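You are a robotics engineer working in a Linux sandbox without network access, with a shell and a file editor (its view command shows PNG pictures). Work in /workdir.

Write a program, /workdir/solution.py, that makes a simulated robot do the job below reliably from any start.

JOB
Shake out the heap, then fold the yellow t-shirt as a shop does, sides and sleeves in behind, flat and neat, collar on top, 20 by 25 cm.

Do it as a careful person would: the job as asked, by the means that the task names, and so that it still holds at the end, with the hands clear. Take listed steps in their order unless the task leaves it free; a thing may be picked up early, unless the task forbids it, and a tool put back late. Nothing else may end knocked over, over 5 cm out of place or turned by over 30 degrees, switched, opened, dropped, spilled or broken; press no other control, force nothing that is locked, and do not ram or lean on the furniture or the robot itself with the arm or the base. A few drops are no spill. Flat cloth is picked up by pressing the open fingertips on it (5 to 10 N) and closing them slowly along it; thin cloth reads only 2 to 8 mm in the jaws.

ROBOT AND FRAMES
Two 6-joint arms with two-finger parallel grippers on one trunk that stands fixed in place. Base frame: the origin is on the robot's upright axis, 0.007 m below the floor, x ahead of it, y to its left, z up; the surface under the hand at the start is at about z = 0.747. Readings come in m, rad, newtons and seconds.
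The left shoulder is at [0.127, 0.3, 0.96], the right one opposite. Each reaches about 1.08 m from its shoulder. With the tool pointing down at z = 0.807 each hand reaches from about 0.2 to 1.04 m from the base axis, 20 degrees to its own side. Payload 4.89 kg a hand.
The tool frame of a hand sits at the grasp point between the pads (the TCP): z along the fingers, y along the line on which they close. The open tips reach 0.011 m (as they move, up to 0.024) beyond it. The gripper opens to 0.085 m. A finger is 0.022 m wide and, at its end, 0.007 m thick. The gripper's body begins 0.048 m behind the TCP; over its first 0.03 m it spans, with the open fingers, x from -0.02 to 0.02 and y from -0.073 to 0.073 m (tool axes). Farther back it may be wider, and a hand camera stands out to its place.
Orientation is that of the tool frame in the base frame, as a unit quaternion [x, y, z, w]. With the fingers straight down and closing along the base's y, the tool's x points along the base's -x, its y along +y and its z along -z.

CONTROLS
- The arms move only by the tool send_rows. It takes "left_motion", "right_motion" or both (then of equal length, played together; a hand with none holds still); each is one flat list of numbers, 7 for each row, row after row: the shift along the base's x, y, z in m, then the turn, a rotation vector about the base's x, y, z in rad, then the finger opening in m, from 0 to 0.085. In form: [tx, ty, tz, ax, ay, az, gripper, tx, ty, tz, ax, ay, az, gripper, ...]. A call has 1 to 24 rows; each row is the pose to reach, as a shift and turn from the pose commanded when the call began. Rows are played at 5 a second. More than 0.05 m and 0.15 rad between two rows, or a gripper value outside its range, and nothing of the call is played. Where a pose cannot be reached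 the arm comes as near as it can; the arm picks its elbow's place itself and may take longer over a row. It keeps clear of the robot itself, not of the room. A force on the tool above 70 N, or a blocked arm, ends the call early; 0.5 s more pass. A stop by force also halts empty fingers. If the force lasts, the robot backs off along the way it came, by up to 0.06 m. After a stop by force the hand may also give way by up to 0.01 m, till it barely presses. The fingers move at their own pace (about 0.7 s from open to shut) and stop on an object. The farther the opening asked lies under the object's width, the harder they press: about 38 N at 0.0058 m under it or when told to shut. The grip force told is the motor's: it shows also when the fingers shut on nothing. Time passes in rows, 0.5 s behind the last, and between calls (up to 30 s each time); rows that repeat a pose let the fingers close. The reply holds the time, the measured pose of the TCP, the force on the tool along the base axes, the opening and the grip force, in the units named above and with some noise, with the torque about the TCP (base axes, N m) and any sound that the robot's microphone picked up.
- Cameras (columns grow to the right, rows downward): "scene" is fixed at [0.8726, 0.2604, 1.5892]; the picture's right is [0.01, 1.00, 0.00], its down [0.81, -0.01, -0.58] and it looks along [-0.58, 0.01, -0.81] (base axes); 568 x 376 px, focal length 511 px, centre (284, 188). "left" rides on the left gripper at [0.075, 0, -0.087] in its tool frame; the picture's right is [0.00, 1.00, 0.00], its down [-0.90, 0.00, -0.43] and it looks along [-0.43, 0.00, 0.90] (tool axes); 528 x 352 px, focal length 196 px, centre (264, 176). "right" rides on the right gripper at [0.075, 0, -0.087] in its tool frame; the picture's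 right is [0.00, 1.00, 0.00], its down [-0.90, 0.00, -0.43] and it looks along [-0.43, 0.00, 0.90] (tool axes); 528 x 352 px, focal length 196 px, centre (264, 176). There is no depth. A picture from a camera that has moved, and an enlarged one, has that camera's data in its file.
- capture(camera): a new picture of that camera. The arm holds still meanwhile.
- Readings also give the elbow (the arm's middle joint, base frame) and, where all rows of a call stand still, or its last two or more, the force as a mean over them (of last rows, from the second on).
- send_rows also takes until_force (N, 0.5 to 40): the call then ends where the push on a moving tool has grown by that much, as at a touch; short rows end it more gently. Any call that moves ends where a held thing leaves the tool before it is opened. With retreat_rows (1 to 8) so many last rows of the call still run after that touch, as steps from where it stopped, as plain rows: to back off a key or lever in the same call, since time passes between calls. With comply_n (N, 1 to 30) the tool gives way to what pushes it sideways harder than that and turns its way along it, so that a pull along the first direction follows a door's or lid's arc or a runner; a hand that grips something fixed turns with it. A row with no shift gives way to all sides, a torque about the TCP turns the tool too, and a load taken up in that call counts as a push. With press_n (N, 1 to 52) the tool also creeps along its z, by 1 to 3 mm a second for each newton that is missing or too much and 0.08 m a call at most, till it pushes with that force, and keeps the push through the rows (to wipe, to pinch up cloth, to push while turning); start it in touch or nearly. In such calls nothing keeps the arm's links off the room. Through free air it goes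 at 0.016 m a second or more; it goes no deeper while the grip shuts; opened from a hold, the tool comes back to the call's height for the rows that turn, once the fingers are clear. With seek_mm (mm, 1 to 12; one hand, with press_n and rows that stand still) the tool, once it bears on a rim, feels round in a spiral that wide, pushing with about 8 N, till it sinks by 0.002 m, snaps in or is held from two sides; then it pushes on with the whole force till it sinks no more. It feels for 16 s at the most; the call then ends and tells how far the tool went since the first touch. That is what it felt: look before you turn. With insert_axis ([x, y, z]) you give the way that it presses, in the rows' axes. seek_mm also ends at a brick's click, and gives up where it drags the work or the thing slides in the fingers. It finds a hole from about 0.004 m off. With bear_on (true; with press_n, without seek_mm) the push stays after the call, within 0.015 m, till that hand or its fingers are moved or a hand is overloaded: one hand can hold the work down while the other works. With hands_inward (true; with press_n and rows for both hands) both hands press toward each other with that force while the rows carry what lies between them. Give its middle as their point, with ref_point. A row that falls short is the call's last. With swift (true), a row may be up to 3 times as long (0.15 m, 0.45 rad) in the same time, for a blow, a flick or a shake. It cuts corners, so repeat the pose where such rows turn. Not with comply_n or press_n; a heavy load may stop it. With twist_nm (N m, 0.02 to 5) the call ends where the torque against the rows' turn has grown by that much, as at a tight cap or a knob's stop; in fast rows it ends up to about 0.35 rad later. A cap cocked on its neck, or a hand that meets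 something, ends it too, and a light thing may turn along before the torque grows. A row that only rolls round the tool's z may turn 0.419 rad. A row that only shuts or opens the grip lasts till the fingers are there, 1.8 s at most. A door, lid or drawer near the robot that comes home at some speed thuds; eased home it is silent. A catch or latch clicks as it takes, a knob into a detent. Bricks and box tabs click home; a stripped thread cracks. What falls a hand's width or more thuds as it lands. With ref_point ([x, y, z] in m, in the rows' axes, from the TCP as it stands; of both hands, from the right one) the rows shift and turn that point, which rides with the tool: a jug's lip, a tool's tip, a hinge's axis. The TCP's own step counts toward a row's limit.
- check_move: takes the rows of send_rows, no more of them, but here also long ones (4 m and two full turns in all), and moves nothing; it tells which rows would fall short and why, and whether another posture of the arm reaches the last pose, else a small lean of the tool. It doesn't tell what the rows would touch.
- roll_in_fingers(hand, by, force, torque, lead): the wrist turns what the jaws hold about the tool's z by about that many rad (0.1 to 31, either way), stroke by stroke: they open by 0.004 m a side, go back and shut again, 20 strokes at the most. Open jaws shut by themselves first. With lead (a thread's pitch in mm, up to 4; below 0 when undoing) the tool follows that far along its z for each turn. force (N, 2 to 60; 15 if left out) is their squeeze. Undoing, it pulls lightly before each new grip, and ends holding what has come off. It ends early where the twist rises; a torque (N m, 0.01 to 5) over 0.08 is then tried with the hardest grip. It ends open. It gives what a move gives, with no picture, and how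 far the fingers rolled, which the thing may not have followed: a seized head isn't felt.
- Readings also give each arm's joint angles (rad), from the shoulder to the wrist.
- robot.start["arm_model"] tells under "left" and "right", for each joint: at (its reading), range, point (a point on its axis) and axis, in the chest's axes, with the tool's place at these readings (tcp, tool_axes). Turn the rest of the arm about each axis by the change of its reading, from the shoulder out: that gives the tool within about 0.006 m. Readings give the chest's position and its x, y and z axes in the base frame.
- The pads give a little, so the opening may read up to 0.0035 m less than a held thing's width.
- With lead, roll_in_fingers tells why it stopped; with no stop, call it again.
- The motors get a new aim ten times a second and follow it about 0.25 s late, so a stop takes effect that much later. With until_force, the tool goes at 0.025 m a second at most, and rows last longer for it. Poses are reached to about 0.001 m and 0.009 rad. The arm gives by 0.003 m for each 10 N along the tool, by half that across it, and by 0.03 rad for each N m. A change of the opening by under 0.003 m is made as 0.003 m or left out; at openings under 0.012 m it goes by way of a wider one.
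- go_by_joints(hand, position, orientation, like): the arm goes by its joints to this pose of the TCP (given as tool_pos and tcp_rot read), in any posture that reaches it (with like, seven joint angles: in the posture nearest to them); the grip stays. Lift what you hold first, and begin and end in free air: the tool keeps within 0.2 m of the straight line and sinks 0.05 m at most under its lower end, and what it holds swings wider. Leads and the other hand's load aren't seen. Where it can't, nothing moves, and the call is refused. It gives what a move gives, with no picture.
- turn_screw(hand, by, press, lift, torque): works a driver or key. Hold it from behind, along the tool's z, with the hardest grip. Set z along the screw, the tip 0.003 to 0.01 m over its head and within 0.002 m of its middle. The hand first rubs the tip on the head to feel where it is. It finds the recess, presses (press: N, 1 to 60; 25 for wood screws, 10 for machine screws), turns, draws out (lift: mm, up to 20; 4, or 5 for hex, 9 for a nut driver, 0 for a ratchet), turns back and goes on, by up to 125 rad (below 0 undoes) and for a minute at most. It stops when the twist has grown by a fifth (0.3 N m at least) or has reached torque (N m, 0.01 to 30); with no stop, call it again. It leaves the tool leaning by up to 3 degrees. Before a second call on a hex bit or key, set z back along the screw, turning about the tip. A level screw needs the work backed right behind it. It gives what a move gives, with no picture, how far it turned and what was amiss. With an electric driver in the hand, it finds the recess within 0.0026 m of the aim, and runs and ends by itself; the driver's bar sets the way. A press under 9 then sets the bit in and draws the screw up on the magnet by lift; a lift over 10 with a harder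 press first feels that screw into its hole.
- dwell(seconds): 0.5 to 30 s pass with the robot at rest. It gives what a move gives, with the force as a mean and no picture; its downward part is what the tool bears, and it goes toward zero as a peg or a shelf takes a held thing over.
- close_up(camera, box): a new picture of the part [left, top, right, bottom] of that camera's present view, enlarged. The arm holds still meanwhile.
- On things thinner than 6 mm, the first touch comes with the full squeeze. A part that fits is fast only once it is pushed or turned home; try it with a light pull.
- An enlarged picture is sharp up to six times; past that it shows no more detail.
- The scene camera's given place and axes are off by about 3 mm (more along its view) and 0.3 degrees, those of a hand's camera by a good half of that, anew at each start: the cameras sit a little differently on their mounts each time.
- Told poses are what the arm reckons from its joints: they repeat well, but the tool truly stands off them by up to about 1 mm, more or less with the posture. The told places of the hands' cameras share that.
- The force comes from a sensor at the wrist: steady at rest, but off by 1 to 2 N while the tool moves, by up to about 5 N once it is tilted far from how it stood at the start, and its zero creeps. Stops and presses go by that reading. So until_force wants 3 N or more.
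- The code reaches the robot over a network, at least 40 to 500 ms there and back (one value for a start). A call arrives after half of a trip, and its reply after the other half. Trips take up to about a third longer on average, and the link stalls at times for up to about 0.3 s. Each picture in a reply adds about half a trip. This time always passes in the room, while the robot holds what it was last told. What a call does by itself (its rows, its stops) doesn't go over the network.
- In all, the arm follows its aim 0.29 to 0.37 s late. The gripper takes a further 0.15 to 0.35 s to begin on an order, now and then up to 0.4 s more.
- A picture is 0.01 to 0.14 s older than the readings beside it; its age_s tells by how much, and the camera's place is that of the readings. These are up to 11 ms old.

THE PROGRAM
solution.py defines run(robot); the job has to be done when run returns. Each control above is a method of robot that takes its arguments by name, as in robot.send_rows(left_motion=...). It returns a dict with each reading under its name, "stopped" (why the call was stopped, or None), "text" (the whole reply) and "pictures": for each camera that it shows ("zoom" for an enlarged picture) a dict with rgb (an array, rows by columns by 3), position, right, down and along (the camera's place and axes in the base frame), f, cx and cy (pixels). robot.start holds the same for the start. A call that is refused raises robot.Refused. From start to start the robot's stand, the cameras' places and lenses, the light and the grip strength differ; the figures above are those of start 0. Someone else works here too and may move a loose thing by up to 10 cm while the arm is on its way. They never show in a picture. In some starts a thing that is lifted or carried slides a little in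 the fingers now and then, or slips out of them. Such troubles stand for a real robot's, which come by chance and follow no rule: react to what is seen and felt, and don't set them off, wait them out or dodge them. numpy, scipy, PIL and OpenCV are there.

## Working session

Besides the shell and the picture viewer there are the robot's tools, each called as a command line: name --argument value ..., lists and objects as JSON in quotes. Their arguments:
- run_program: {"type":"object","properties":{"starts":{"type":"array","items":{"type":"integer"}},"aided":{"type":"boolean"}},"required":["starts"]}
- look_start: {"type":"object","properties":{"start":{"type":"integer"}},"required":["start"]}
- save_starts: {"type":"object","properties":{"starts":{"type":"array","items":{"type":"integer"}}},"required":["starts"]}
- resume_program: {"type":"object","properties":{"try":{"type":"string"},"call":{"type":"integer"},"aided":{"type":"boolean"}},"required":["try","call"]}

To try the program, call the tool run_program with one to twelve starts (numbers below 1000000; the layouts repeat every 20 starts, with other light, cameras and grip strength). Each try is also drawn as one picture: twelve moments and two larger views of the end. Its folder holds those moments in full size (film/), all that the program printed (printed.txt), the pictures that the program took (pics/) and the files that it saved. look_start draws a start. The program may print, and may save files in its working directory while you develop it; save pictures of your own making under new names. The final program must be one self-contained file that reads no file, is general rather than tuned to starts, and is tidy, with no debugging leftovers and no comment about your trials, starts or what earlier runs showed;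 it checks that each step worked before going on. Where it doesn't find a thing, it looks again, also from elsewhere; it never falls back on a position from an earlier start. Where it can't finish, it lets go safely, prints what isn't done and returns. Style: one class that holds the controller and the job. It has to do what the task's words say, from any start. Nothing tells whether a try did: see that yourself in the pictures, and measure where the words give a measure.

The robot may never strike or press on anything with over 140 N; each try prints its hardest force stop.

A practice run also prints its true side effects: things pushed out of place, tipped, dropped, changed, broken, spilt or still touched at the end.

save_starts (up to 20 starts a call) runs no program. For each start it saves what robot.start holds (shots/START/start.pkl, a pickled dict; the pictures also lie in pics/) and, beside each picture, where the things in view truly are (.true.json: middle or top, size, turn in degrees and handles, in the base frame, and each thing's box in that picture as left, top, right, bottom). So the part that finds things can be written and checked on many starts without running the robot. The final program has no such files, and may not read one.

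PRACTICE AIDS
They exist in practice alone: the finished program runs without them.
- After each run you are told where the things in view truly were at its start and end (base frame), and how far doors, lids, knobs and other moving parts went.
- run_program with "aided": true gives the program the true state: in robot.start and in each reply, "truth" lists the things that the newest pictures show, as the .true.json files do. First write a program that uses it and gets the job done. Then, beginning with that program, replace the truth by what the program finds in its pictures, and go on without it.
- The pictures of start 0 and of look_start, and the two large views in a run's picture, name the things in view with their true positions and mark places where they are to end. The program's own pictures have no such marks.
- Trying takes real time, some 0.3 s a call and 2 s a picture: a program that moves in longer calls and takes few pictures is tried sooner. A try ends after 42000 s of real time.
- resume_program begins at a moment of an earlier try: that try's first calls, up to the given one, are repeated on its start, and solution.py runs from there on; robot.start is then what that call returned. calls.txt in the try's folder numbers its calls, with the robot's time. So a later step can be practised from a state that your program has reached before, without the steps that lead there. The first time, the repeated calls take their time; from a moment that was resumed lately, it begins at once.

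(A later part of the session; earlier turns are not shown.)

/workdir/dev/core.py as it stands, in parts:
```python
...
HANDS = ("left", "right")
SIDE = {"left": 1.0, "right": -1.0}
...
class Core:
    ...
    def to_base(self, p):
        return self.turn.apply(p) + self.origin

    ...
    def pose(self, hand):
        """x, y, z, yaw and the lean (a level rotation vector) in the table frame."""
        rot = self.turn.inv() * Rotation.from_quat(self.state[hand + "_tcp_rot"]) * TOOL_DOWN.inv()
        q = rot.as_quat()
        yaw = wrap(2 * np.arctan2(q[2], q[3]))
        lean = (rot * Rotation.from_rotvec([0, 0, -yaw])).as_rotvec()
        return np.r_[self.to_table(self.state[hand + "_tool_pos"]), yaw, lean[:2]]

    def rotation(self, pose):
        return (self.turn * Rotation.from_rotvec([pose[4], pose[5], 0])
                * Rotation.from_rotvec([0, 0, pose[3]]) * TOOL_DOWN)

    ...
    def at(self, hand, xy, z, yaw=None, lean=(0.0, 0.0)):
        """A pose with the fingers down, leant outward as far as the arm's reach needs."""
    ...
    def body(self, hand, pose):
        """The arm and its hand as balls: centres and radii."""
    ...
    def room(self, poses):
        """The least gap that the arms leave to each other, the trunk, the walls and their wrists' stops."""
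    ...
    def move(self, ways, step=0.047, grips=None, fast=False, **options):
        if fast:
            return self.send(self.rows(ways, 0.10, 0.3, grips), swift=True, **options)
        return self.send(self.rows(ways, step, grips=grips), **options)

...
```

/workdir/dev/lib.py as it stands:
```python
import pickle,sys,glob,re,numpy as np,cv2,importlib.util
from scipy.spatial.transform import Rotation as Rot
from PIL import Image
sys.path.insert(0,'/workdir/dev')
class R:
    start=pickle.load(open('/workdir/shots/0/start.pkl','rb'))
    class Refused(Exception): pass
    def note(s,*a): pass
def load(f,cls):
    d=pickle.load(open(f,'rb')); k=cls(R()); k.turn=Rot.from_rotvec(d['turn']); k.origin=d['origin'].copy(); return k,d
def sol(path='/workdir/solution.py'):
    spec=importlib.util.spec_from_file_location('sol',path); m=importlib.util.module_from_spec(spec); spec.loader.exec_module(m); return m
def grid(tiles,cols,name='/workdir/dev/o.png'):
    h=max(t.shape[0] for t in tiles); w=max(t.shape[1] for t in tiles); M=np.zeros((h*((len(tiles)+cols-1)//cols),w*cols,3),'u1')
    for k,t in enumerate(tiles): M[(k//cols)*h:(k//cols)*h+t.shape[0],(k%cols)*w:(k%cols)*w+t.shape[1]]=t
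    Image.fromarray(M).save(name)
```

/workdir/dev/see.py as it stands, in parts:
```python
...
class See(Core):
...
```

View /workdir/dev/o.png

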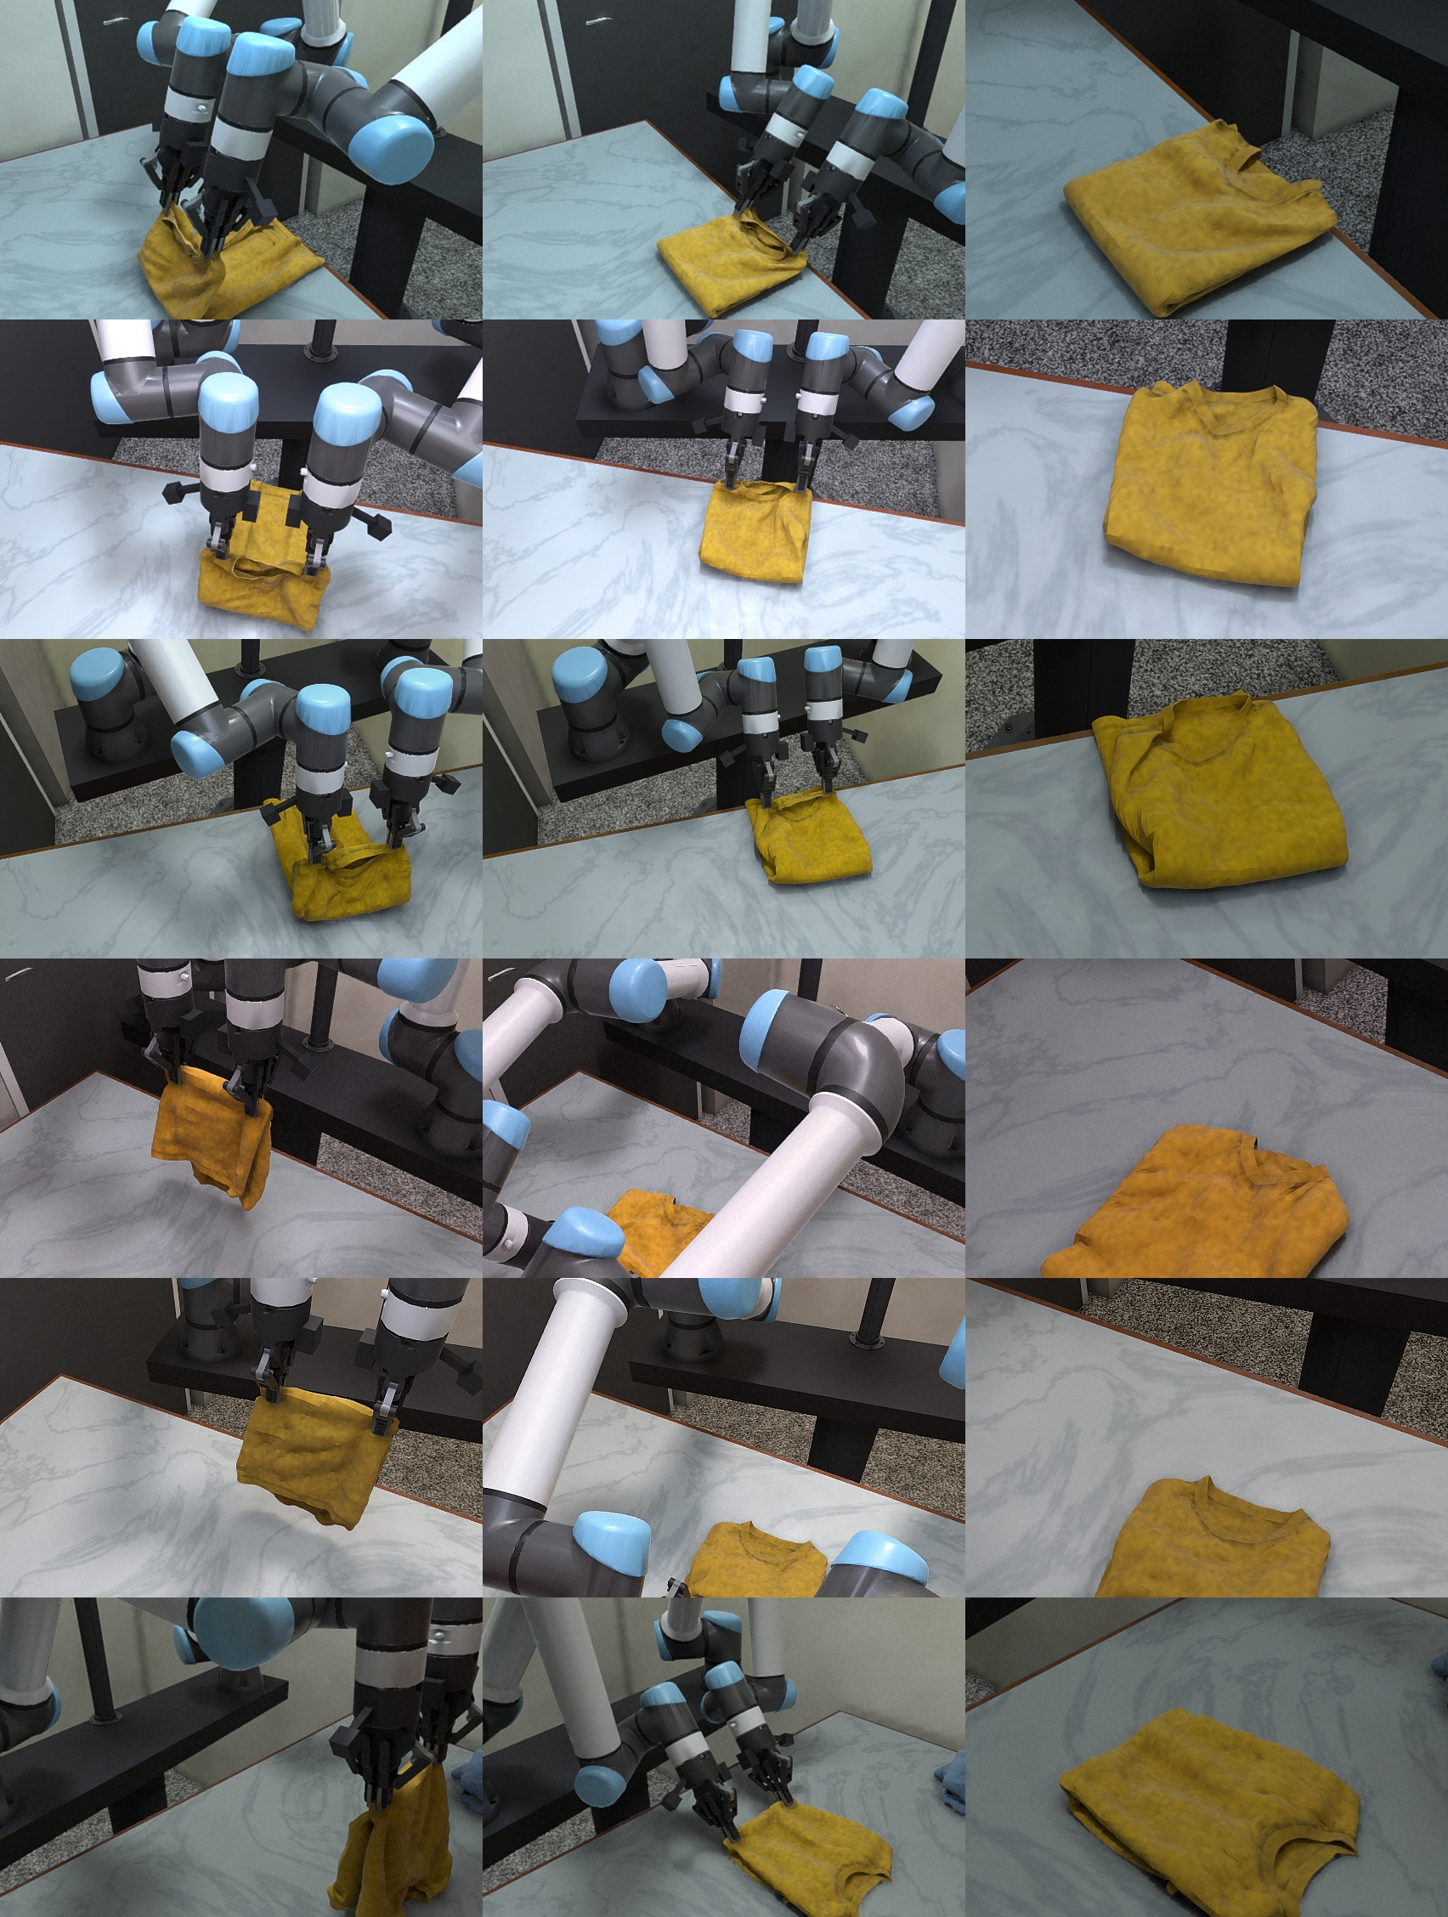

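View /workdir/runs/009_start5/film.png

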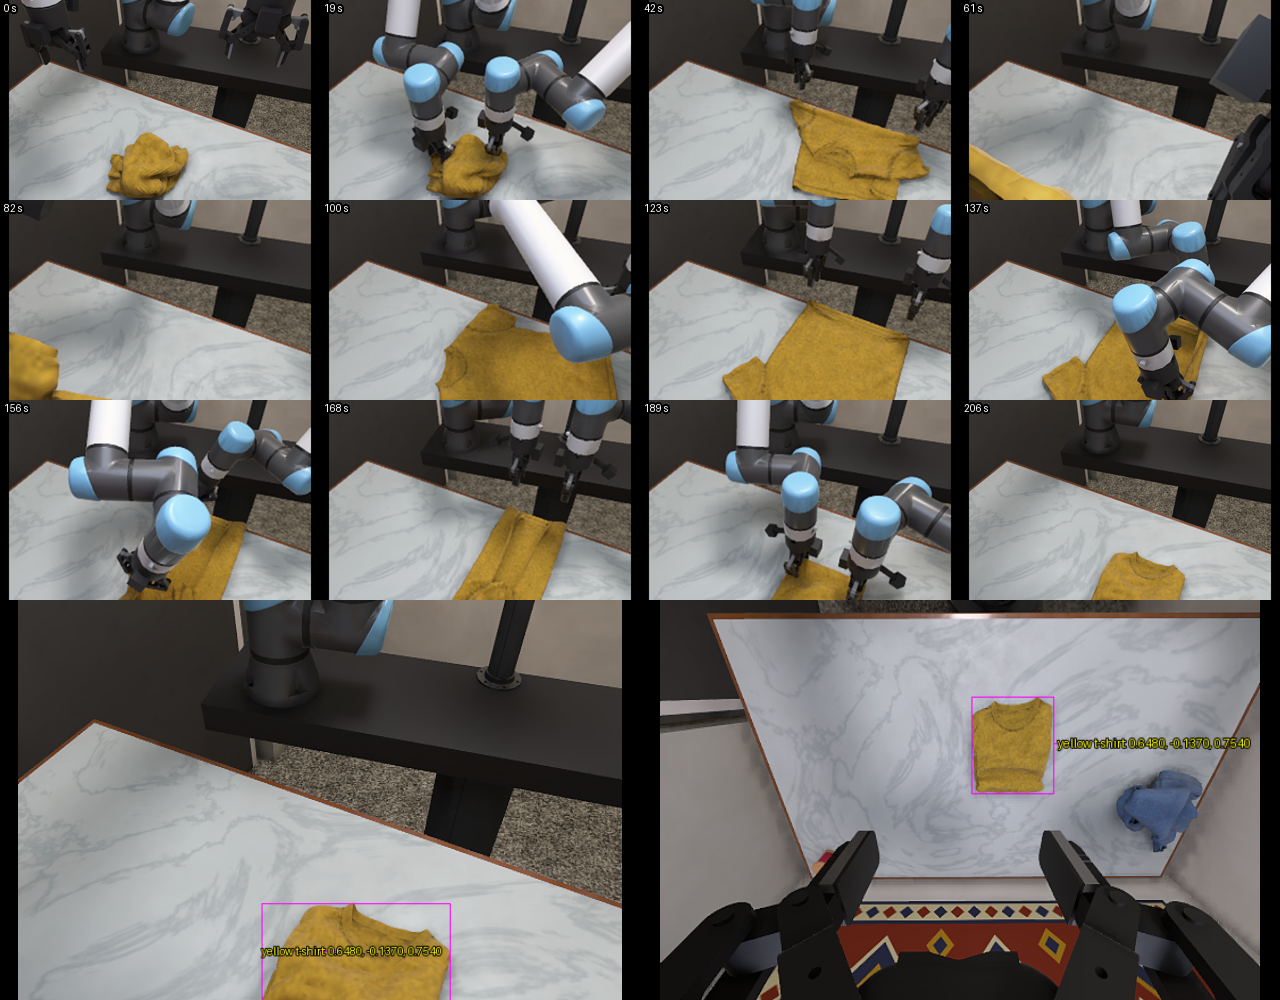

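```bash
cd /workdir; for n in 0 1 2 4 5 6 10 11 13; do echo "== $n: $(grep -E '^(pinched)' runs/009_start$n/log.txt | sed "s/pinched //; s/'left': //; s/'right': //" | tr '\n' ' ') real $(grep '^#' runs/009_start$n/log.txt | tail -1 | cut -d' ' -f3)"; done; grep -h '  ! ' runs/009_*/log.txt | grep -v -E 'taken|times; it has' | sed -E 's/[0-9.]+/N/g' | sort | uniq -c | sort -rn | cut -c1-260; python - <<'E'
import re,glob
for f in sorted(glob.glob('/workdir/runs/009_*/log.txt')):
    t0=0
    for l in open(f):
        m=re.match(r'#(\d+) real (\d+) cpu (\S+) sim ([\d.]+) (.*)',l)
        if m:
            t=float(m.group(4))
            if t-t0>6.5: print(f.split('/')[-2],m.group(1),round(t-t0,1),m.group(3),m.group(5)[:170])
            t0=t
E
grep -h -A3 check_move runs/00[3-7]*/log.txt runs/00[3-7]*/printed.txt | head -20 | cut -c1-400; grep -n check_move dev/*.py | cut -c1-200
```

```text
== 0: {(0.0289, 0.0038), (0.0302, 0.0048)} {(0.0261, 0.0032), (0.026, 0.0048)} {(0.0261, 0.0032), (0.0267, 0.0051)} {(0.0269, 0.0035), (0.0284, 0.0061)} {(0.0284, 0.0045), (0.0281, 0.0045)}  real 1710
== 1: {(0.0287, 0.0048), (0.0311, 0.0039)} {(0.0259, 0.0036), (0.027, 0.0048)} {(0.026, 0.0045), (0.0262, 0.0031)} {(0.0265, 0.0028), (0.0261, 0.0028)} {(0.0264, 0.0048), (0.0263, 0.0036)} {(0.0263, 0.0039), (0.0261, 0.0045)} {(0.028, 0.0039), (0.0278, 0.0048)} {(0.0317, 0.0084), (0.0316, 0.0092)}  real 2094
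== 2: {(0.0296, 0.0048), (0.0288, 0.0048)} {(0.0261, 0.0036), (0.0261, 0.004)} {(0.0266, 0.0028), (0.0255, 0.0032)} {(0.0279, 0.0044), (0.0258, 0.004)} {(0.0283, 0.0044), (0.0276, 0.004)}  real 1316
== 4: {(0.0292, 0.0037), (0.028, 0.0041)} {(0.0264, 0.0041), (0.0267, 0.0044)} {(0.0263, 0.0019), (0.026, 0.0044)} {(0.0264, 0.0019), (0.0269, 0.0033)} {(0.0266, 0.0041), (0.0278, 0.0044)}  real 1447
== 5: {(0.0272, 0.0041), (0.031, 0.0015)} {(0.0264, 0.0032), (0.0279, 0.006)} {(0.026, 0.0041), (0.0263, 0.0036)} {(0.0261, 0.0028), (0.0261, 0.0032)} {(0.0269, 0.0041), (0.0274, 0.0032)} {(0.0261, 0.0015), (0.0253, 0.002)} {(0.0293, 0.002), (0.0288, 0.0015)} {(0.0313, 0.0071), (0.0323, 0.0084)}  real 2201
== 6: {(0.0293, 0.0028), (0.0277, 0.0048)} {(0.0262, 0.0036), (0.0277, 0.004)} {(0.0263, 0.0052), (0.0259, 0.0052)} {(0.0265, 0.0032), (0.0261, 0.0028)} {(0.0263, 0.0028), (0.026, 0.004)} {(0.027, 0.0032), (0.0276, 0.0024)}  real 1747
== 10: {(0.0329, 0.004), (0.0288, 0.0036)} {(0.026, 0.0036), (0.0275, 0.0036)} {(0.0259, 0.0023), (0.026, 0.0043)} {(0.0262, 0.0049), (0.0268, 0.002)} {(0.0264, 0.0043), (0.0265, 0.0029)} {(0.0282, 0.0049), (0.0281, 0.0059)}  real 2039
== 11: {(0.0284, 0.0034), (0.0296, 0.0034)} {(0.0257, 0.003), (0.0265, 0.0042)} {(0.0261, 0.0027), (0.0266, 0.0034)} {(0.0261, 0.0027), (0.0263, 0.0023)} {(0.0278, 0.003), (0.0289, 0.0057)}  real 2123
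== 13: {(0.0362, 0.002), (0.0292, 0.004)} {(0.0272, 0.0023), (0.0298, 0.0029)} {(0.0266, 0.0032), (0.0263, 0.0036)} {(0.0264, 0.0029), (0.0253, 0.0016)} {(0.0272, 0.0023), (0.0258, 0.0016)} {(0.0288, 0.0043), (0.0284, 0.004)}  real 1959
     27       ! stopped in row N (right hand): the force on the tool changed by as much as was asked; the commanded pose now lies on the row's line, as far along as the tool got
     17       ! stopped in row N (left hand): the force on the tool changed by as much as was asked; the commanded pose now lies on the row's line, as far along as the tool got
      4       ! right hand out of reach, approached as far as the arm can: row N (row N: the arm would meet the other arm; short by N m and N rad)
      4       ! left hand out of reach, approached as far as the arm can: row N (row N: the arm would meet the other arm; short by N m and N rad)
      1       ! stopped in row N (right hand): the held thing left the tool; the commanded pose is now the measured one
      1       ! stopped in row N (right hand): the force on the tool passed its limit at N N (the readings are from after the stop) (hand on the other arm); the commanded pose is now the measured one
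      1       ! stopped in row N (left hand): the arm was blocked (arm near the other arm); the commanded pose is now the measured one
009_start0 39 8.7 0.0 send_rows {'left_motion': 5, 'right_motion': 5, 'press_n': 7.0} | l [0.7499, 0.037, 0.7728] F[-1.5, 0.7, 6.0] o0.0032 g37.0 | r [0.3513, -0.0013, 0.7734] F[0.1, -0.5, 6.8
009_start0 53 7.5 0.0 send_rows {'right_motion': 5, 'left_motion': 5, 'press_n': 7.0} | l [0.3228, 0.1987, 0.7751] F[-1.2, 0.4, 7.0] o0.0061 g6.7 | r [0.7241, 0.2254, 0.7736] F[0.5, -1.4, 7.6]
009_start10 51 7.2 0.0 send_rows {'right_motion': 5, 'left_motion': 5, 'press_n': 7.0} | l [0.3816, 0.0508, 0.7719] F[0.0, -0.2, 7.0] o0.002 g42.4 | r [0.7868, -0.0248, 0.7713] F[-1.2, -1.0, 8.
009_start10 65 8.1 0.0 send_rows {'left_motion': 5, 'right_motion': 5, 'press_n': 7.0} | l [0.7428, -0.1927, 0.7715] F[-1.2, 0.1, 8.2] o0.0043 g5.7 | r [0.3294, -0.1304, 0.7716] F[0.3, 0.6, 2.4
009_start10 79 8.8 0.0 send_rows {'left_motion': 7, 'right_motion': 7, 'press_n': 7.0} | l [0.5653, 0.0152, 0.7733] F[-0.1, 0.2, 6.9] o0.0049 g30.0 | r [0.5417, -0.1438, 0.7732] F[-0.8, -0.5, 7
009_start11 35 6.8 0.0 send_rows {'left_motion': 6, 'right_motion': 6, 'swift': True} | l [0.7161, 0.006, 0.8957] F[-0.1, 0.4, 0.0] o0.0399 g0.0 | r [0.304, -0.0067, 0.8968] F[0.4, -0.3, 0.7] o
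009_start11 39 16.6 0.0 send_rows {'left_motion': 5, 'right_motion': 5, 'press_n': 7.0} | l [0.7172, 0.0084, 0.7626] F[-0.8, 0.8, 6.8] o0.0027 g90.7 | r [0.3045, -0.0069, 0.7631] F[0.6, -0.2, 6.
009_start11 53 16.6 0.0 send_rows {'right_motion': 5, 'left_motion': 5, 'press_n': 7.0} | l [0.29, 0.1798, 0.7628] F[1.5, 0.0, 1.5] o0.0023 g28.1 | r [0.7034, 0.1929, 0.7626] F[0.1, 0.3, 6.1] o0
009_start13 51 8.3 0.0 send_rows {'left_motion': 5, 'right_motion': 5, 'press_n': 7.0} | l [0.7621, 0.0601, 0.767] F[-0.9, 0.4, 8.1] o0.0029 g78.6 | r [0.3325, -0.0264, 0.7659] F[-1.0, 0.7, 7.8
009_start13 65 12.3 0.0 send_rows {'right_motion': 5, 'left_motion': 5, 'press_n': 7.0} | l [0.2991, 0.1507, 0.7664] F[-0.3, 0.8, 10.3] o0.0016 g78.4 | r [0.7412, 0.2313, 0.7678] F[-0.4, -1.0, 6
009_start14 17 9.6 0.0 send_rows {'left_motion': 15, 'right_motion': 15, 'swift': True} | l [0.4117, 0.1744, 0.8348] F[-1.5, 0.0, -0.6] o0.0347 g0.1 | r [0.3911, -0.079, 0.8331] F[0.9, 0.2, -0.
009_start4 17 8.7 0.0 send_rows {'left_motion': 15, 'right_motion': 15, 'swift': True} | l [0.3645, 0.0379, 0.8387] F[0.9, -0.7, -0.5] o0.034 g0.1 | r [0.3129, -0.2215, 0.8386] F[0.1, -0.5, -0
009_start5 15 6.9 0.0 send_rows {'left_motion': 5, 'right_motion': 5, 'until_force': 3.5} | l [0.9049, 0.0308, 1.2631] F[-0.3, 0.0, 0.8] o0.0015 g73.0 | r [0.8337, -0.3745, 1.2652] F[0.1, 1.4,
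009_start6 15 7.7 0.0 send_rows {'left_motion': 5, 'right_motion': 5, 'until_force': 3.5} | l [0.9476, 0.0996, 1.2711] F[-0.4, -0.8, 0.3] o0.004 g4.8 | r [0.8769, -0.3647, 1.2743] F[0.8, 4.1, 
dev/dbg.py:18:            if "left_tool_pos" in r and name not in ("capture", "close_up", "check_move"):
```

```bash
cd /workdir; grep -B9 -A8 'held thing left' runs/009_*/log.txt | grep -v truth | cut -c1-260; cat > dev/e5.py <<'E'

def run(robot):
    import time
    k = See(robot)
    k.move({h: [k.at(h, (0.36, 0.17 * SIDE[h]), 0.615, 0.0)] for h in HANDS}, fast=True)
    def check(ways):
        mo = {}
        for h, way in ways.items():
            here = np.array(k.state[h + "_tool_pos"]); back = Rotation.from_quat(k.state[h + "_tcp_rot"]).inv()
            mo[h + "_motion"] = [float(v) for p in way for v in (*(k.to_base(p[:3]) - here), *(k.rotation(p) * back).as_rotvec(), 0.04)]
        t = time.time()
        try:
            r = robot.check_move(**mo)
        except robot.Refused as e:
            return dict(text="REFUSED " + str(e))
        r["dt"] = time.time() - t
        return r
    L = lambda x, y, z, yaw=0.2: k.at("left", (x, y), z, yaw)
    R = lambda x, y, z, yaw=0.2: k.at("right", (x, y), z, yaw)
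    print(check({"left": [L(.578, .405, .16), L(.578, .405, .03)], "right": [R(.25, .255, .16), R(.25, .255, .03)]}))
    print(check({"left": [L(.5, .2, .16), L(.5, .2, .03)], "right": [R(.5, -.2, .16), R(.5, -.2, .03)]}))
    print(check({"left": [L(.5, .2, .16), np.array([1.2, .2, .03, 0, 0, 0])], "right": [R(.5, -.2, .16), R(.1, -.1, .03)]}))
    print(check({"left": [L(.75, .0, .16), L(.3, .0, .16)], "right": [R(.3, .0, .16), R(.75, .0, .16)]}))
    rng = np.random.default_rng(int(1e4 * robot.start["left_tool_pos"][0])); data = []; t0 = time.time()
    while time.time() - t0 < 150:
        P = {h: k.at(h, (rng.uniform(.24, .88), rng.uniform(-.35, .35)), rng.choice([.03, .03, .16, .35]), rng.uniform(-2.2, 2.2), rng.uniform(-.6, .6, 2) * (rng.random() < .5)) for h in HANDS}
        k.half_width = 9; globals()["TABLE_DEPTH"] = 9
        way = [k.room({h: k.pose(h) + t * (P[h] - k.pose(h)) for h in HANDS}) for t in (1,)]
        if not -0.03 < way[0] < 0.08: continue
        way += [k.room({h: k.pose(h) + t * (P[h] - k.pose(h)) for h in HANDS}) for t in (.9, .8, .7, .6, .5, .35, .2)]
        if min(way) < way[0]: continue
        r = check({h: [P[h]] for h in HANDS}); data.append((P, way[0], r["text"], r.get("dt")))
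    pickle.dump((data, k.state), open("check.pkl", "wb")); print(len(data))
E
cat dev/core.py dev/see.py dev/dbg.py dev/e5.py > solution.py
```

```text
runs/009_start3/log.txt-#10 real 15 cpu 0.0 sim None capture {'camera': 'right'}
runs/009_start3/log.txt-      ! taken
runs/009_start3/log.txt-#11 real 16 cpu 0.0 sim None capture {'camera': 'left'}
runs/009_start3/log.txt-      ! taken
runs/009_start3/log.txt-drift {'right': ([0.0, -0.002], 0.02), 'left': ([0.002, 0.004], 0.03)}
runs/009_start3/log.txt-#12 real 30 cpu 0.1 sim 18.5 send_rows {'right_motion': 3, 'left_motion': 3} | l [0.6428, 0.1143, 0.7729] F[0.1, -0.5, 0.0] o0.04 g0.5 | r [0.6224, -0.0891, 0.7745] F[-0.2, -0.5, 6.5] o0.04 g0.4
runs/009_start3/log.txt-#13 real 127 cpu 0.0 sim 21.4 send_rows {'right_motion': 7, 'left_motion': 7, 'press_n': 7.0} | l [0.6349, 0.0957, 0.7683] F[-1.2, -0.6, 9.5] o0.006 g27.7 | r [0.6302, -0.071, 0.7753] F[-2.0, -1.5, 9.1] o0.0012 g5.8
runs/009_start3/log.txt-pinched {'right': (0.0341, 0.0012), 'left': (0.0271, 0.006)}
runs/009_start3/log.txt-#14 real 193 cpu 0.0 sim 23.8 send_rows {'left_motion': 9, 'right_motion': 9, 'swift': True} | l [0.8497, 0.0684, 1.2002] F[0.8, 0.2, -0.9] o0.0052 g54.1 | r [0.8351, -0.0789, 1.2012] F[2.0, -1.1, 0.4] o0.0 g0.0
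runs/009_start3/log.txt:      ! stopped in row 8 (right hand): the held thing left the tool; the commanded pose is now the measured one
runs/009_start3/log.txt-FAILED
runs/009_start3/log.txt-#15 real 255 cpu 0.0 sim 26.8 send_rows {'left_motion': 6, 'right_motion': 6, 'swift': True} | l [0.5226, 0.1102, 0.821] F[0.7, -0.8, 0.0] o0.0052 g54.7 | r [0.503, -0.0369, 0.8214] F[0.1, 0.0, 0.3] o0.0 g0.1
runs/009_start3/log.txt-#16 real 284 cpu 0.0 sim 28.8 send_rows {'left_motion': 1, 'right_motion': 1} | l [0.5226, 0.1102, 0.821] F[0.2, -0.5, 0.0] o0.0504 g0.1 | r [0.5031, -0.0369, 0.8215] F[0.0, 0.0, 0.3] o0.0504 g0.1
runs/009_start3/log.txt-#17 real 288 cpu 0.0 sim 30.7 send_rows {'left_motion': 5, 'right_motion': 5, 'swift': True} | l [0.5519, 0.186, 1.3011] F[-0.3, -0.6, -0.9] o0.0852 g0.1 | r [0.5139, -0.1107, 1.3005] F[-0.5, 0.0, -0.1] o0.0852 g0.0
runs/009_start3/log.txt-#18 real 289 cpu 0.0 sim None capture {'camera': 'left'}
runs/009_start3/log.txt-      ! taken
runs/009_start3/log.txt-#19 real 289 cpu 0.0 sim None capture {'camera': 'right'}
```

run_program --starts '[7,3,11]' --aided true

```text
start 7: the program ran to its end; ended at 61 s after 886 calls; force stops 0; side effects: none; picture: runs/010_start7/film.png
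truly, at the start (base frame, m): yellow t-shirt middle [0.533, 0.211, 0.781], its own corners (two of the hem, then the upper outer ends) [[0.453, 0.202, 0.747], [0.525, 0.233, 0.747], [0.566, 0.117, 0.747], [0.461, 0.273, 0.748]], the middle of its top edge [0.632, 0.174, 0.747], 17% lying open
truly, at the end (base frame, m): yellow t-shirt middle [0.533, 0.211, 0.781], its own corners (two of the hem, then the upper outer ends) [[0.453, 0.202, 0.747], [0.525, 0.233, 0.747], [0.566, 0.117, 0.747], [0.461, 0.273, 0.748]], the middle of its top edge [0.632, 0.174, 0.747], 17% lying open
y 0.027 m and 0.0 rad; another posture of the arm reaches the last pose)', 'truth': [{'name': 'yellow t-shirt', 'centre': [0.533, 0.211, 0.781], 'corners': [[0.522, 0.108, 0.752], [0.641, 0.163, 0.755], [0.557, 0.301, 0.756], [0.415, 0.26, 0.75]], 'top_z': 0.873, 'own_corners': [[0.453, 0.202, 0.747], [0.525, 0.233, 0.747], [0.566, 0.117, 0.747], [0.461, 0.273, 0.748]], 'lies_open': 0.17, 'neck': [0.632, 0.174, 0.747]}], 'pictures': {}, 'dt': 0.22588825225830078}
{'stopped': None, 'text': 'every row is in reach', 'every row is in reach': '', 'truth': [{'name': 'yellow t-shirt', 'centre': [0.533, 0.211, 0.781], 'corners': [[0.522, 0.108, 0.752], [0.641, 0.163, 0.755], [0.557, 0.301, 0.756], [0.415, 0.26, 0.75]], 'top_z': 0.873, 'own_corners': [[0.453, 0.202, 0.747], [0.525, 0.233, 0.747], [0.566, 0.117, 0.747], [0.461, 0.273, 0.748]], 'lies_open': 0.17, 'neck': [0.632, 0.174, 0.747]}], 'pictures': {}, 'dt': 0.11398983001708984}
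{'stopped': None, 'text': "left hand would fall short: row 2 (row 2: joint 3 at its end (1 is at the shoulder); short by 0.25 m and 0.07 rad; no clear posture reaches the last pose from here)\nright hand would fall short: row 2 (row 2: the arm would meet the robot's body; short by 0.092 m and 0.0 rad; no clear posture reaches the last pose from here)", 'left hand would fall short': 'row 2 (row 2: joint 3 at its end (1 is at the shoulder); short by 0.25 m and 0.07 rad; no clear posture reaches the last pose from here)', 'right hand would fall short': "row 2 (row 2: the arm would meet the robot's body; short by 0.092 m and 0.0 rad; no clear posture reaches the last pose from here)", 'truth': [{'name': 'yellow t-shirt', 'centre': [0.533, 0.211, 0.781], 'corners': [[0.522, 0.108, 0.752], [0.641, 0.163, 0.755], [0.557, 0.301, 0.756], [0.415, 0.26, 0.75]], 'top_z': 0.873, 'own_corners': [[0.453, 0.202, 0.747], [0.525, 0.233, 0.747], [0.566, 0.117, 0.747], [0.461, 0.273, 0.748]], 'lies_open': 0.17, 'neck': [0.632, 0.174, 0.747]}], 'pictures': {}, 'dt': 0.23646140098571777}
{'stopped': None, 'text': 'every row is in reach', 'every row is in reach': '', 'truth': [{'name': 'yellow t-shirt', 'centre': [0.533, 0.211, 0.781], 'corners': [[0.522, 0.108, 0.752], [0.641, 0.163, 0.755], [0.557, 0.301, 0.756], [0.415, 0.26, 0.75]], 'top_z': 0.873, 'own_corners': [[0.453, 0.202, 0.747], [0.525, 0.233, 0.747], [0.566, 0.117, 0.747], [0.461, 0.273, 0.748]], 'lies_open': 0.17, 'neck': [0.632, 0.174, 0.747]}], 'pictures': {}, 'dt': 0.1943354606628418}
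881

start 3: the program ran to its end; ended at 132 s after 577 calls; force stops 0; side effects: none; picture: runs/010_start3/film.png
truly, at the start (base frame, m): yellow t-shirt middle [0.628, 0.014, 0.776], its own corners (two of the hem, then the upper outer ends) [[0.578, 0.083, 0.747], [0.587, 0.001, 0.742], [0.62, -0.097, 0.742], [0.557, 0.078, 0.742]], the middle of its top edge [0.683, -0.017, 0.743], 17% lying open
truly, at the end (base frame, m): yellow t-shirt middle [0.628, 0.014, 0.776], its own corners (two of the hem, then the upper outer ends) [[0.578, 0.083, 0.747], [0.587, 0.001, 0.742], [0.62, -0.097, 0.742], [0.557, 0.078, 0.742]], the middle of its top edge [0.683, -0.017, 0.743], 17% lying open
.027 m and 0.0 rad; another posture of the arm reaches the last pose)', 'truth': [{'name': 'yellow t-shirt', 'centre': [0.628, 0.014, 0.776], 'corners': [[0.614, -0.11, 0.744], [0.711, -0.04, 0.743], [0.643, 0.134, 0.75], [0.541, 0.083, 0.749]], 'top_z': 0.859, 'own_corners': [[0.578, 0.083, 0.747], [0.587, 0.001, 0.742], [0.62, -0.097, 0.742], [0.557, 0.078, 0.742]], 'lies_open': 0.17, 'neck': [0.683, -0.017, 0.743]}], 'pictures': {}, 'dt': 0.2950422763824463}
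{'stopped': None, 'text': 'every row is in reach', 'every row is in reach': '', 'truth': [{'name': 'yellow t-shirt', 'centre': [0.628, 0.014, 0.776], 'corners': [[0.614, -0.11, 0.744], [0.711, -0.04, 0.743], [0.643, 0.134, 0.75], [0.541, 0.083, 0.749]], 'top_z': 0.859, 'own_corners': [[0.578, 0.083, 0.747], [0.587, 0.001, 0.742], [0.62, -0.097, 0.742], [0.557, 0.078, 0.742]], 'lies_open': 0.17, 'neck': [0.683, -0.017, 0.743]}], 'pictures': {}, 'dt': 0.1876075267791748}
{'stopped': None, 'text': "left hand would fall short: row 2 (row 2: joint 3 at its end (1 is at the shoulder); short by 0.251 m and 0.07 rad; no clear posture reaches the last pose from here)\nright hand would fall short: row 2 (row 2: the arm would meet the robot's body; short by 0.092 m and 0.0 rad; no clear posture reaches the last pose from here)", 'left hand would fall short': 'row 2 (row 2: joint 3 at its end (1 is at the shoulder); short by 0.251 m and 0.07 rad; no clear posture reaches the last pose from here)', 'right hand would fall short': "row 2 (row 2: the arm would meet the robot's body; short by 0.092 m and 0.0 rad; no clear posture reaches the last pose from here)", 'truth': [{'name': 'yellow t-shirt', 'centre': [0.628, 0.014, 0.776], 'corners': [[0.614, -0.11, 0.744], [0.711, -0.04, 0.743], [0.643, 0.134, 0.75], [0.541, 0.083, 0.749]], 'top_z': 0.859, 'own_corners': [[0.578, 0.083, 0.747], [0.587, 0.001, 0.742], [0.62, -0.097, 0.742], [0.557, 0.078, 0.742]], 'lies_open': 0.17, 'neck': [0.683, -0.017, 0.743]}], 'pictures': {}, 'dt': 0.31707239151000977}
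{'stopped': None, 'text': 'every row is in reach', 'every row is in reach': '', 'truth': [{'name': 'yellow t-shirt', 'centre': [0.628, 0.014, 0.776], 'corners': [[0.614, -0.11, 0.744], [0.711, -0.04, 0.743], [0.643, 0.134, 0.75], [0.541, 0.083, 0.749]], 'top_z': 0.859, 'own_corners': [[0.578, 0.083, 0.747], [0.587, 0.001, 0.742], [0.62, -0.097, 0.742], [0.557, 0.078, 0.742]], 'lies_open': 0.17, 'neck': [0.683, -0.017, 0.743]}], 'pictures': {}, 'dt': 0.25048828125}
572

start 11: the program ran to its end; ended at 187 s after 358 calls; force stops 0; side effects: none; picture: runs/010_start11/film.png
truly, at the start (base frame, m): yellow t-shirt middle [0.464, 0.102, 0.772], its own corners (two of the hem, then the upper outer ends) [[0.383, 0.107, 0.738], [0.459, 0.125, 0.738], [0.479, 0.003, 0.737], [0.404, 0.175, 0.739]], the middle of its top edge [0.554, 0.048, 0.738], 17% lying open; blue jeans middle [0.687, 0.678, 0.771], its own corners (two of the hem, then the upper outer ends) [[0.857, 0.731, 0.76], [0.713, 0.779, 0.762], [0.606, 0.779, 0.739], [0.659, 0.681, 0.743]], the middle of its top edge [0.601, 0.695, 0.738], 24% lying open
truly, at the end (base frame, m): yellow t-shirt middle [0.464, 0.102, 0.772], its own corners (two of the hem, then the upper outer ends) [[0.383, 0.107, 0.738], [0.459, 0.125, 0.738], [0.479, 0.003, 0.737], [0.404, 0.175, 0.739]], the middle of its top edge [0.554, 0.048, 0.738], 17% lying open
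centre': [0.464, 0.102, 0.772], 'corners': [[0.434, 0.002, 0.743], [0.561, 0.035, 0.746], [0.503, 0.186, 0.747], [0.356, 0.171, 0.74]], 'top_z': 0.864, 'own_corners': [[0.383, 0.107, 0.738], [0.459, 0.125, 0.738], [0.479, 0.003, 0.737], [0.404, 0.175, 0.739]], 'lies_open': 0.17, 'neck': [0.554, 0.048, 0.738]}], 'pictures': {}, 'dt': 0.3546764850616455}
{'stopped': None, 'text': "left hand would fall short: row 2 (row 2: joint 3 at its end (1 is at the shoulder); short by 0.25 m and 0.07 rad; no clear posture reaches the last pose from here)\nright hand would fall short: row 2 (row 2: the arm would meet the robot's body; short by 0.091 m and 0.0 rad; no clear posture reaches the last pose from here)", 'left hand would fall short': 'row 2 (row 2: joint 3 at its end (1 is at the shoulder); short by 0.25 m and 0.07 rad; no clear posture reaches the last pose from here)', 'right hand would fall short': "row 2 (row 2: the arm would meet the robot's body; short by 0.091 m and 0.0 rad; no clear posture reaches the last pose from here)", 'truth': [{'name': 'yellow t-shirt', 'centre': [0.464, 0.102, 0.772], 'corners': [[0.434, 0.002, 0.743], [0.561, 0.035, 0.746], [0.503, 0.186, 0.747], [0.356, 0.171, 0.74]], 'top_z': 0.864, 'own_corners': [[0.383, 0.107, 0.738], [0.459, 0.125, 0.738], [0.479, 0.003, 0.737], [0.404, 0.175, 0.739]], 'lies_open': 0.17, 'neck': [0.554, 0.048, 0.738]}], 'pictures': {}, 'dt': 0.46678590774536133}
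{'stopped': None, 'text': 'left hand would fall short: row 2 (row 2: the arm would meet the other arm; short by 0.314 m and 0.0 rad; another posture of the arm reaches the last pose)\nright hand would fall short: row 2 (row 2: the arm would meet the other arm; short by 0.31 m and 0.0 rad; another posture of the arm reaches the last pose)', 'left hand would fall short': 'row 2 (row 2: the arm would meet the other arm; short by 0.314 m and 0.0 rad; another posture of the arm reaches the last pose)', 'right hand would fall short': 'row 2 (row 2: the arm would meet the other arm; short by 0.31 m and 0.0 rad; another posture of the arm reaches the last pose)', 'truth': [{'name': 'yellow t-shirt', 'centre': [0.464, 0.102, 0.772], 'corners': [[0.434, 0.002, 0.743], [0.561, 0.035, 0.746], [0.503, 0.186, 0.747], [0.356, 0.171, 0.74]], 'top_z': 0.864, 'own_corners': [[0.383, 0.107, 0.738], [0.459, 0.125, 0.738], [0.479, 0.003, 0.737], [0.404, 0.175, 0.739]], 'lies_open': 0.17, 'neck': [0.554, 0.048, 0.738]}], 'pictures': {}, 'dt': 0.4641685485839844}
353
```

```bash
cd /workdir; cat > dev/t_check.py <<'E'
import sys; sys.path.insert(0,'/workdir/dev')
from lib import *
from collections import Counter
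m=sol(); k=m.See(R()); k.half_width=9; m.TABLE_DEPTH=9
D=sum([pickle.load(open(f,'rb'))[0] for f in glob.glob('/workdir/runs/010_*/check.pkl')],[])
rows=[]
for P,r,t,_ in D:
    (a,ra),(b,rb)=[k.body(h,P[h]) for h in m.HANDS]; G=np.linalg.norm(a[:,None]-b,axis=-1)-ra[:,None]-rb; i,j=np.unravel_index(G.argmin(),G.shape)
    why=re.search(r'row \d+: ([^;(]*)',t); why=why.group(1) if why else t[:20]
    rows.append((G.min(),k.room(P),why,tuple(sorted((int(i),int(j))))))
print(Counter(r[2] for r in rows))
for lo in np.arange(-.03,.08,.01):
    print(round(lo,2),Counter(r[2][-14:] for r in rows if lo<=r[1]<lo+.01))
print(Counter(r[3] for r in rows if r[1]>0.02 and 'other' in r[2]).most_common(30))
for (P,r,t,_),q in zip(D,rows):
    if q[1]>0.03 and 'reach' not in q[2] and 'other' not in q[2]: print({h:p.round(2).tolist() for h,p in P.items()},t[:130])
E
python dev/t_check.py | head -40
```

```text
Counter({'every row is in reac': 1373, 'the arm would meet the other arm': 409, "the arm would meet the robot's body": 17, 'joint 3 at its end ': 6, 'the arm is stretched': 1})
-0.03 Counter({' the other arm': 117, 'row is in reac': 36, "e robot's body": 2})
-0.02 Counter({' the other arm': 98, 'row is in reac': 63, "e robot's body": 1})
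-0.01 Counter({'row is in reac': 87, ' the other arm': 83, "e robot's body": 2, 'm is stretched': 1})
0.0 Counter({'row is in reac': 121, ' the other arm': 56, "e robot's body": 5})
0.01 Counter({'row is in reac': 148, ' the other arm': 27, "e robot's body": 1})
0.02 Counter({'row is in reac': 153, ' the other arm': 12, "e robot's body": 2})
0.03 Counter({'row is in reac': 135, ' the other arm': 10, ' 3 at its end ': 1})
0.04 Counter({'row is in reac': 172, ' the other arm': 5, "e robot's body": 2, ' 3 at its end ': 1})
0.05 Counter({'row is in reac': 154, ' the other arm': 1, ' 3 at its end ': 1, "e robot's body": 1})
0.06 Counter({'row is in reac': 145, ' 3 at its end ': 2})
0.07 Counter({'row is in reac': 159, ' 3 at its end ': 1, "e robot's body": 1})
[((2, 11), 14), ((1, 11), 4), ((2, 14), 3), ((0, 10), 2), ((2, 10), 1), ((11, 12), 1), ((2, 16), 1), ((1, 18), 1), ((1, 16), 1)]
{'left': [0.3, 0.04, 0.16, -0.49, 0.59, -0.45], 'right': [0.64, -0.2, 0.03, -0.28, -0.0, -0.0]} every row is in reach
{'left': [0.82, 0.03, 0.03, 1.68, 0.0, 0.0], 'right': [0.63, -0.21, 0.03, 1.82, -0.43, 0.52]} every row is in reach
{'left': [0.74, 0.32, 0.03, -0.87, -0.0, 0.0], 'right': [0.33, 0.1, 0.35, -0.76, 0.0, -0.0]} every row is in reach
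{'left': [0.82, -0.33, 0.03, 1.96, -1.19, -1.21], 'right': [0.32, -0.18, 0.03, 1.05, -0.39, -0.25]} left hand would fall short: row 1 (row 1: joint 3 at its end (1 is at the shoulder); short by 0.064 m and 0.175 rad; another postu
{'left': [0.56, 0.28, 0.03, -2.06, -0.04, -0.02], 'right': [0.4, 0.12, 0.03, -0.66, 0.0, 0.0]} every row is in reach
{'left': [0.44, -0.23, 0.03, -1.14, 0.1, -0.2], 'right': [0.77, 0.03, 0.16, 1.47, 0.48, 0.24]} every row is in reach
{'left': [0.72, 0.2, 0.35, 0.09, -0.0, 0.0], 'right': [0.29, -0.01, 0.16, -1.72, -0.0, 0.0]} every row is in reach
{'left': [0.33, 0.09, 0.35, 1.11, 0.0, -0.0], 'right': [0.71, 0.21, 0.03, 1.84, -0.02, -0.01]} every row is in reach
{'left': [0.88, 0.22, 0.35, -0.7, -0.02, -0.1], 'right': [0.87, 0.02, 0.35, -0.04, 0.19, -0.35]} every row is in reach
{'left': [0.48, -0.12, 0.35, -2.04, 0.0, -0.0], 'right': [0.45, -0.22, 0.03, 1.72, 0.0, 0.0]} every row is in reach
{'left': [0.83, 0.33, 0.03, -1.76, -0.0, 0.0], 'right': [0.68, 0.21, 0.03, -0.8, 0.0, 0.0]} every row is in reach
{'left': [0.38, 0.28, 0.03, -1.71, 0.0, 0.0], 'right': [0.8, 0.25, 0.03, -1.94, 0.27, -0.3]} every row is in reach
{'left': [0.75, -0.15, 0.16, -2.01, -0.03, -0.04], 'right': [0.4, 0.01, 0.35, 2.04, -0.0, -0.0]} every row is in reach
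{'left': [0.44, 0.01, 0.35, -1.22, -0.53, 0.17], 'right': [0.8, 0.21, 0.16, -1.58, 0.61, 0.02]} every row is in reach
{'left': [0.84, 0.29, 0.03, 0.36, 0.0, 0.0], 'right': [0.41, 0.26, 0.16, 0.25, 0.55, -0.36]} every row is in reach
{'left': [0.41, -0.04, 0.03, -0.01, 0.38, -0.01], 'right': [0.38, -0.28, 0.03, 0.66, 0.0, 0.0]} every row is in reach
{'left': [0.37, 0.24, 0.35, -0.71, 0.04, -0.08], 'right': [0.28, 0.19, 0.03, 1.15, 0.55, -0.33]} every row is in reach
{'left': [0.31, 0.18, 0.03, 0.14, -0.35, 0.42], 'right': [0.3, 0.02, 0.03, 0.67, -0.25, -0.27]} every row is in reach
{'left': [0.42, -0.09, 0.35, -0.08, 0.28, -0.5], 'right': [0.47, -0.31, 0.35, 1.7, -0.0, 0.0]} every row is in reach
{'left': [0.78, -0.12, 0.03, -2.18, -0.01, 0.01], 'right': [0.7, -0.21, 0.35, 0.89, 0.23, 0.42]} every row is in reach
{'left': [0.31, -0.07, 0.03, 1.02, 0.19, -0.39], 'right': [0.63, -0.24, 0.16, 1.23, -0.0, -0.0]} every row is in reach
{'left': [0.71, 0.07, 0.16, 2.19, 0.0, 0.0], 'right': [0.25, -0.12, 0.03, 1.93, -0.53, 0.46]} every row is in reach
{'left': [0.68, -0.2, 0.16, 1.86, -0.11, 0.16], 'right': [0.84, -0.33, 0.35, -0.72, 0.05, 0.05]} every row is in reach
{'left': [0.62, 0.22, 0.03, 1.57, -0.0, -0.0], 'right': [0.35, 0.09, 0.16, -1.16, -0.25, -0.57]} every row is in reach
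{'left': [0.52, -0.11, 0.03, 1.91, 0.0, 0.0], 'right': [0.35, -0.09, 0.35, 0.34, 0.0, -0.0]} every row is in reach
{'left': [0.87, 0.07, 0.35, 0.54, -0.1, -0.23], 'right': [0.45, 0.31, 0.03, -0.73, 0.24, -0.48]} every row is in reach
{'left': [0.26, 0.11, 0.35, -0.99, -0.0, -0.0], 'right': [0.4, 0.0, 0.16, 2.03, 0.01, -0.19]} every row is in reachTraceback (most recent call last):
  File "/workdir/dev/t_check.py", line 16, in <module>
    if q[1]>0.03 and 'reach' not in q[2] and 'other' not in q[2]: print({h:p.round(2).tolist() for h,p in P.items()},t[:130])
                                                                  ~~~~~^^^^^^^^^^^^^^^^^^^^^^^^^^^^^^^^^^^^^^^^^^^^^^^^^^^^^^
BrokenPipeError: [Errno 32] Broken pipe
```

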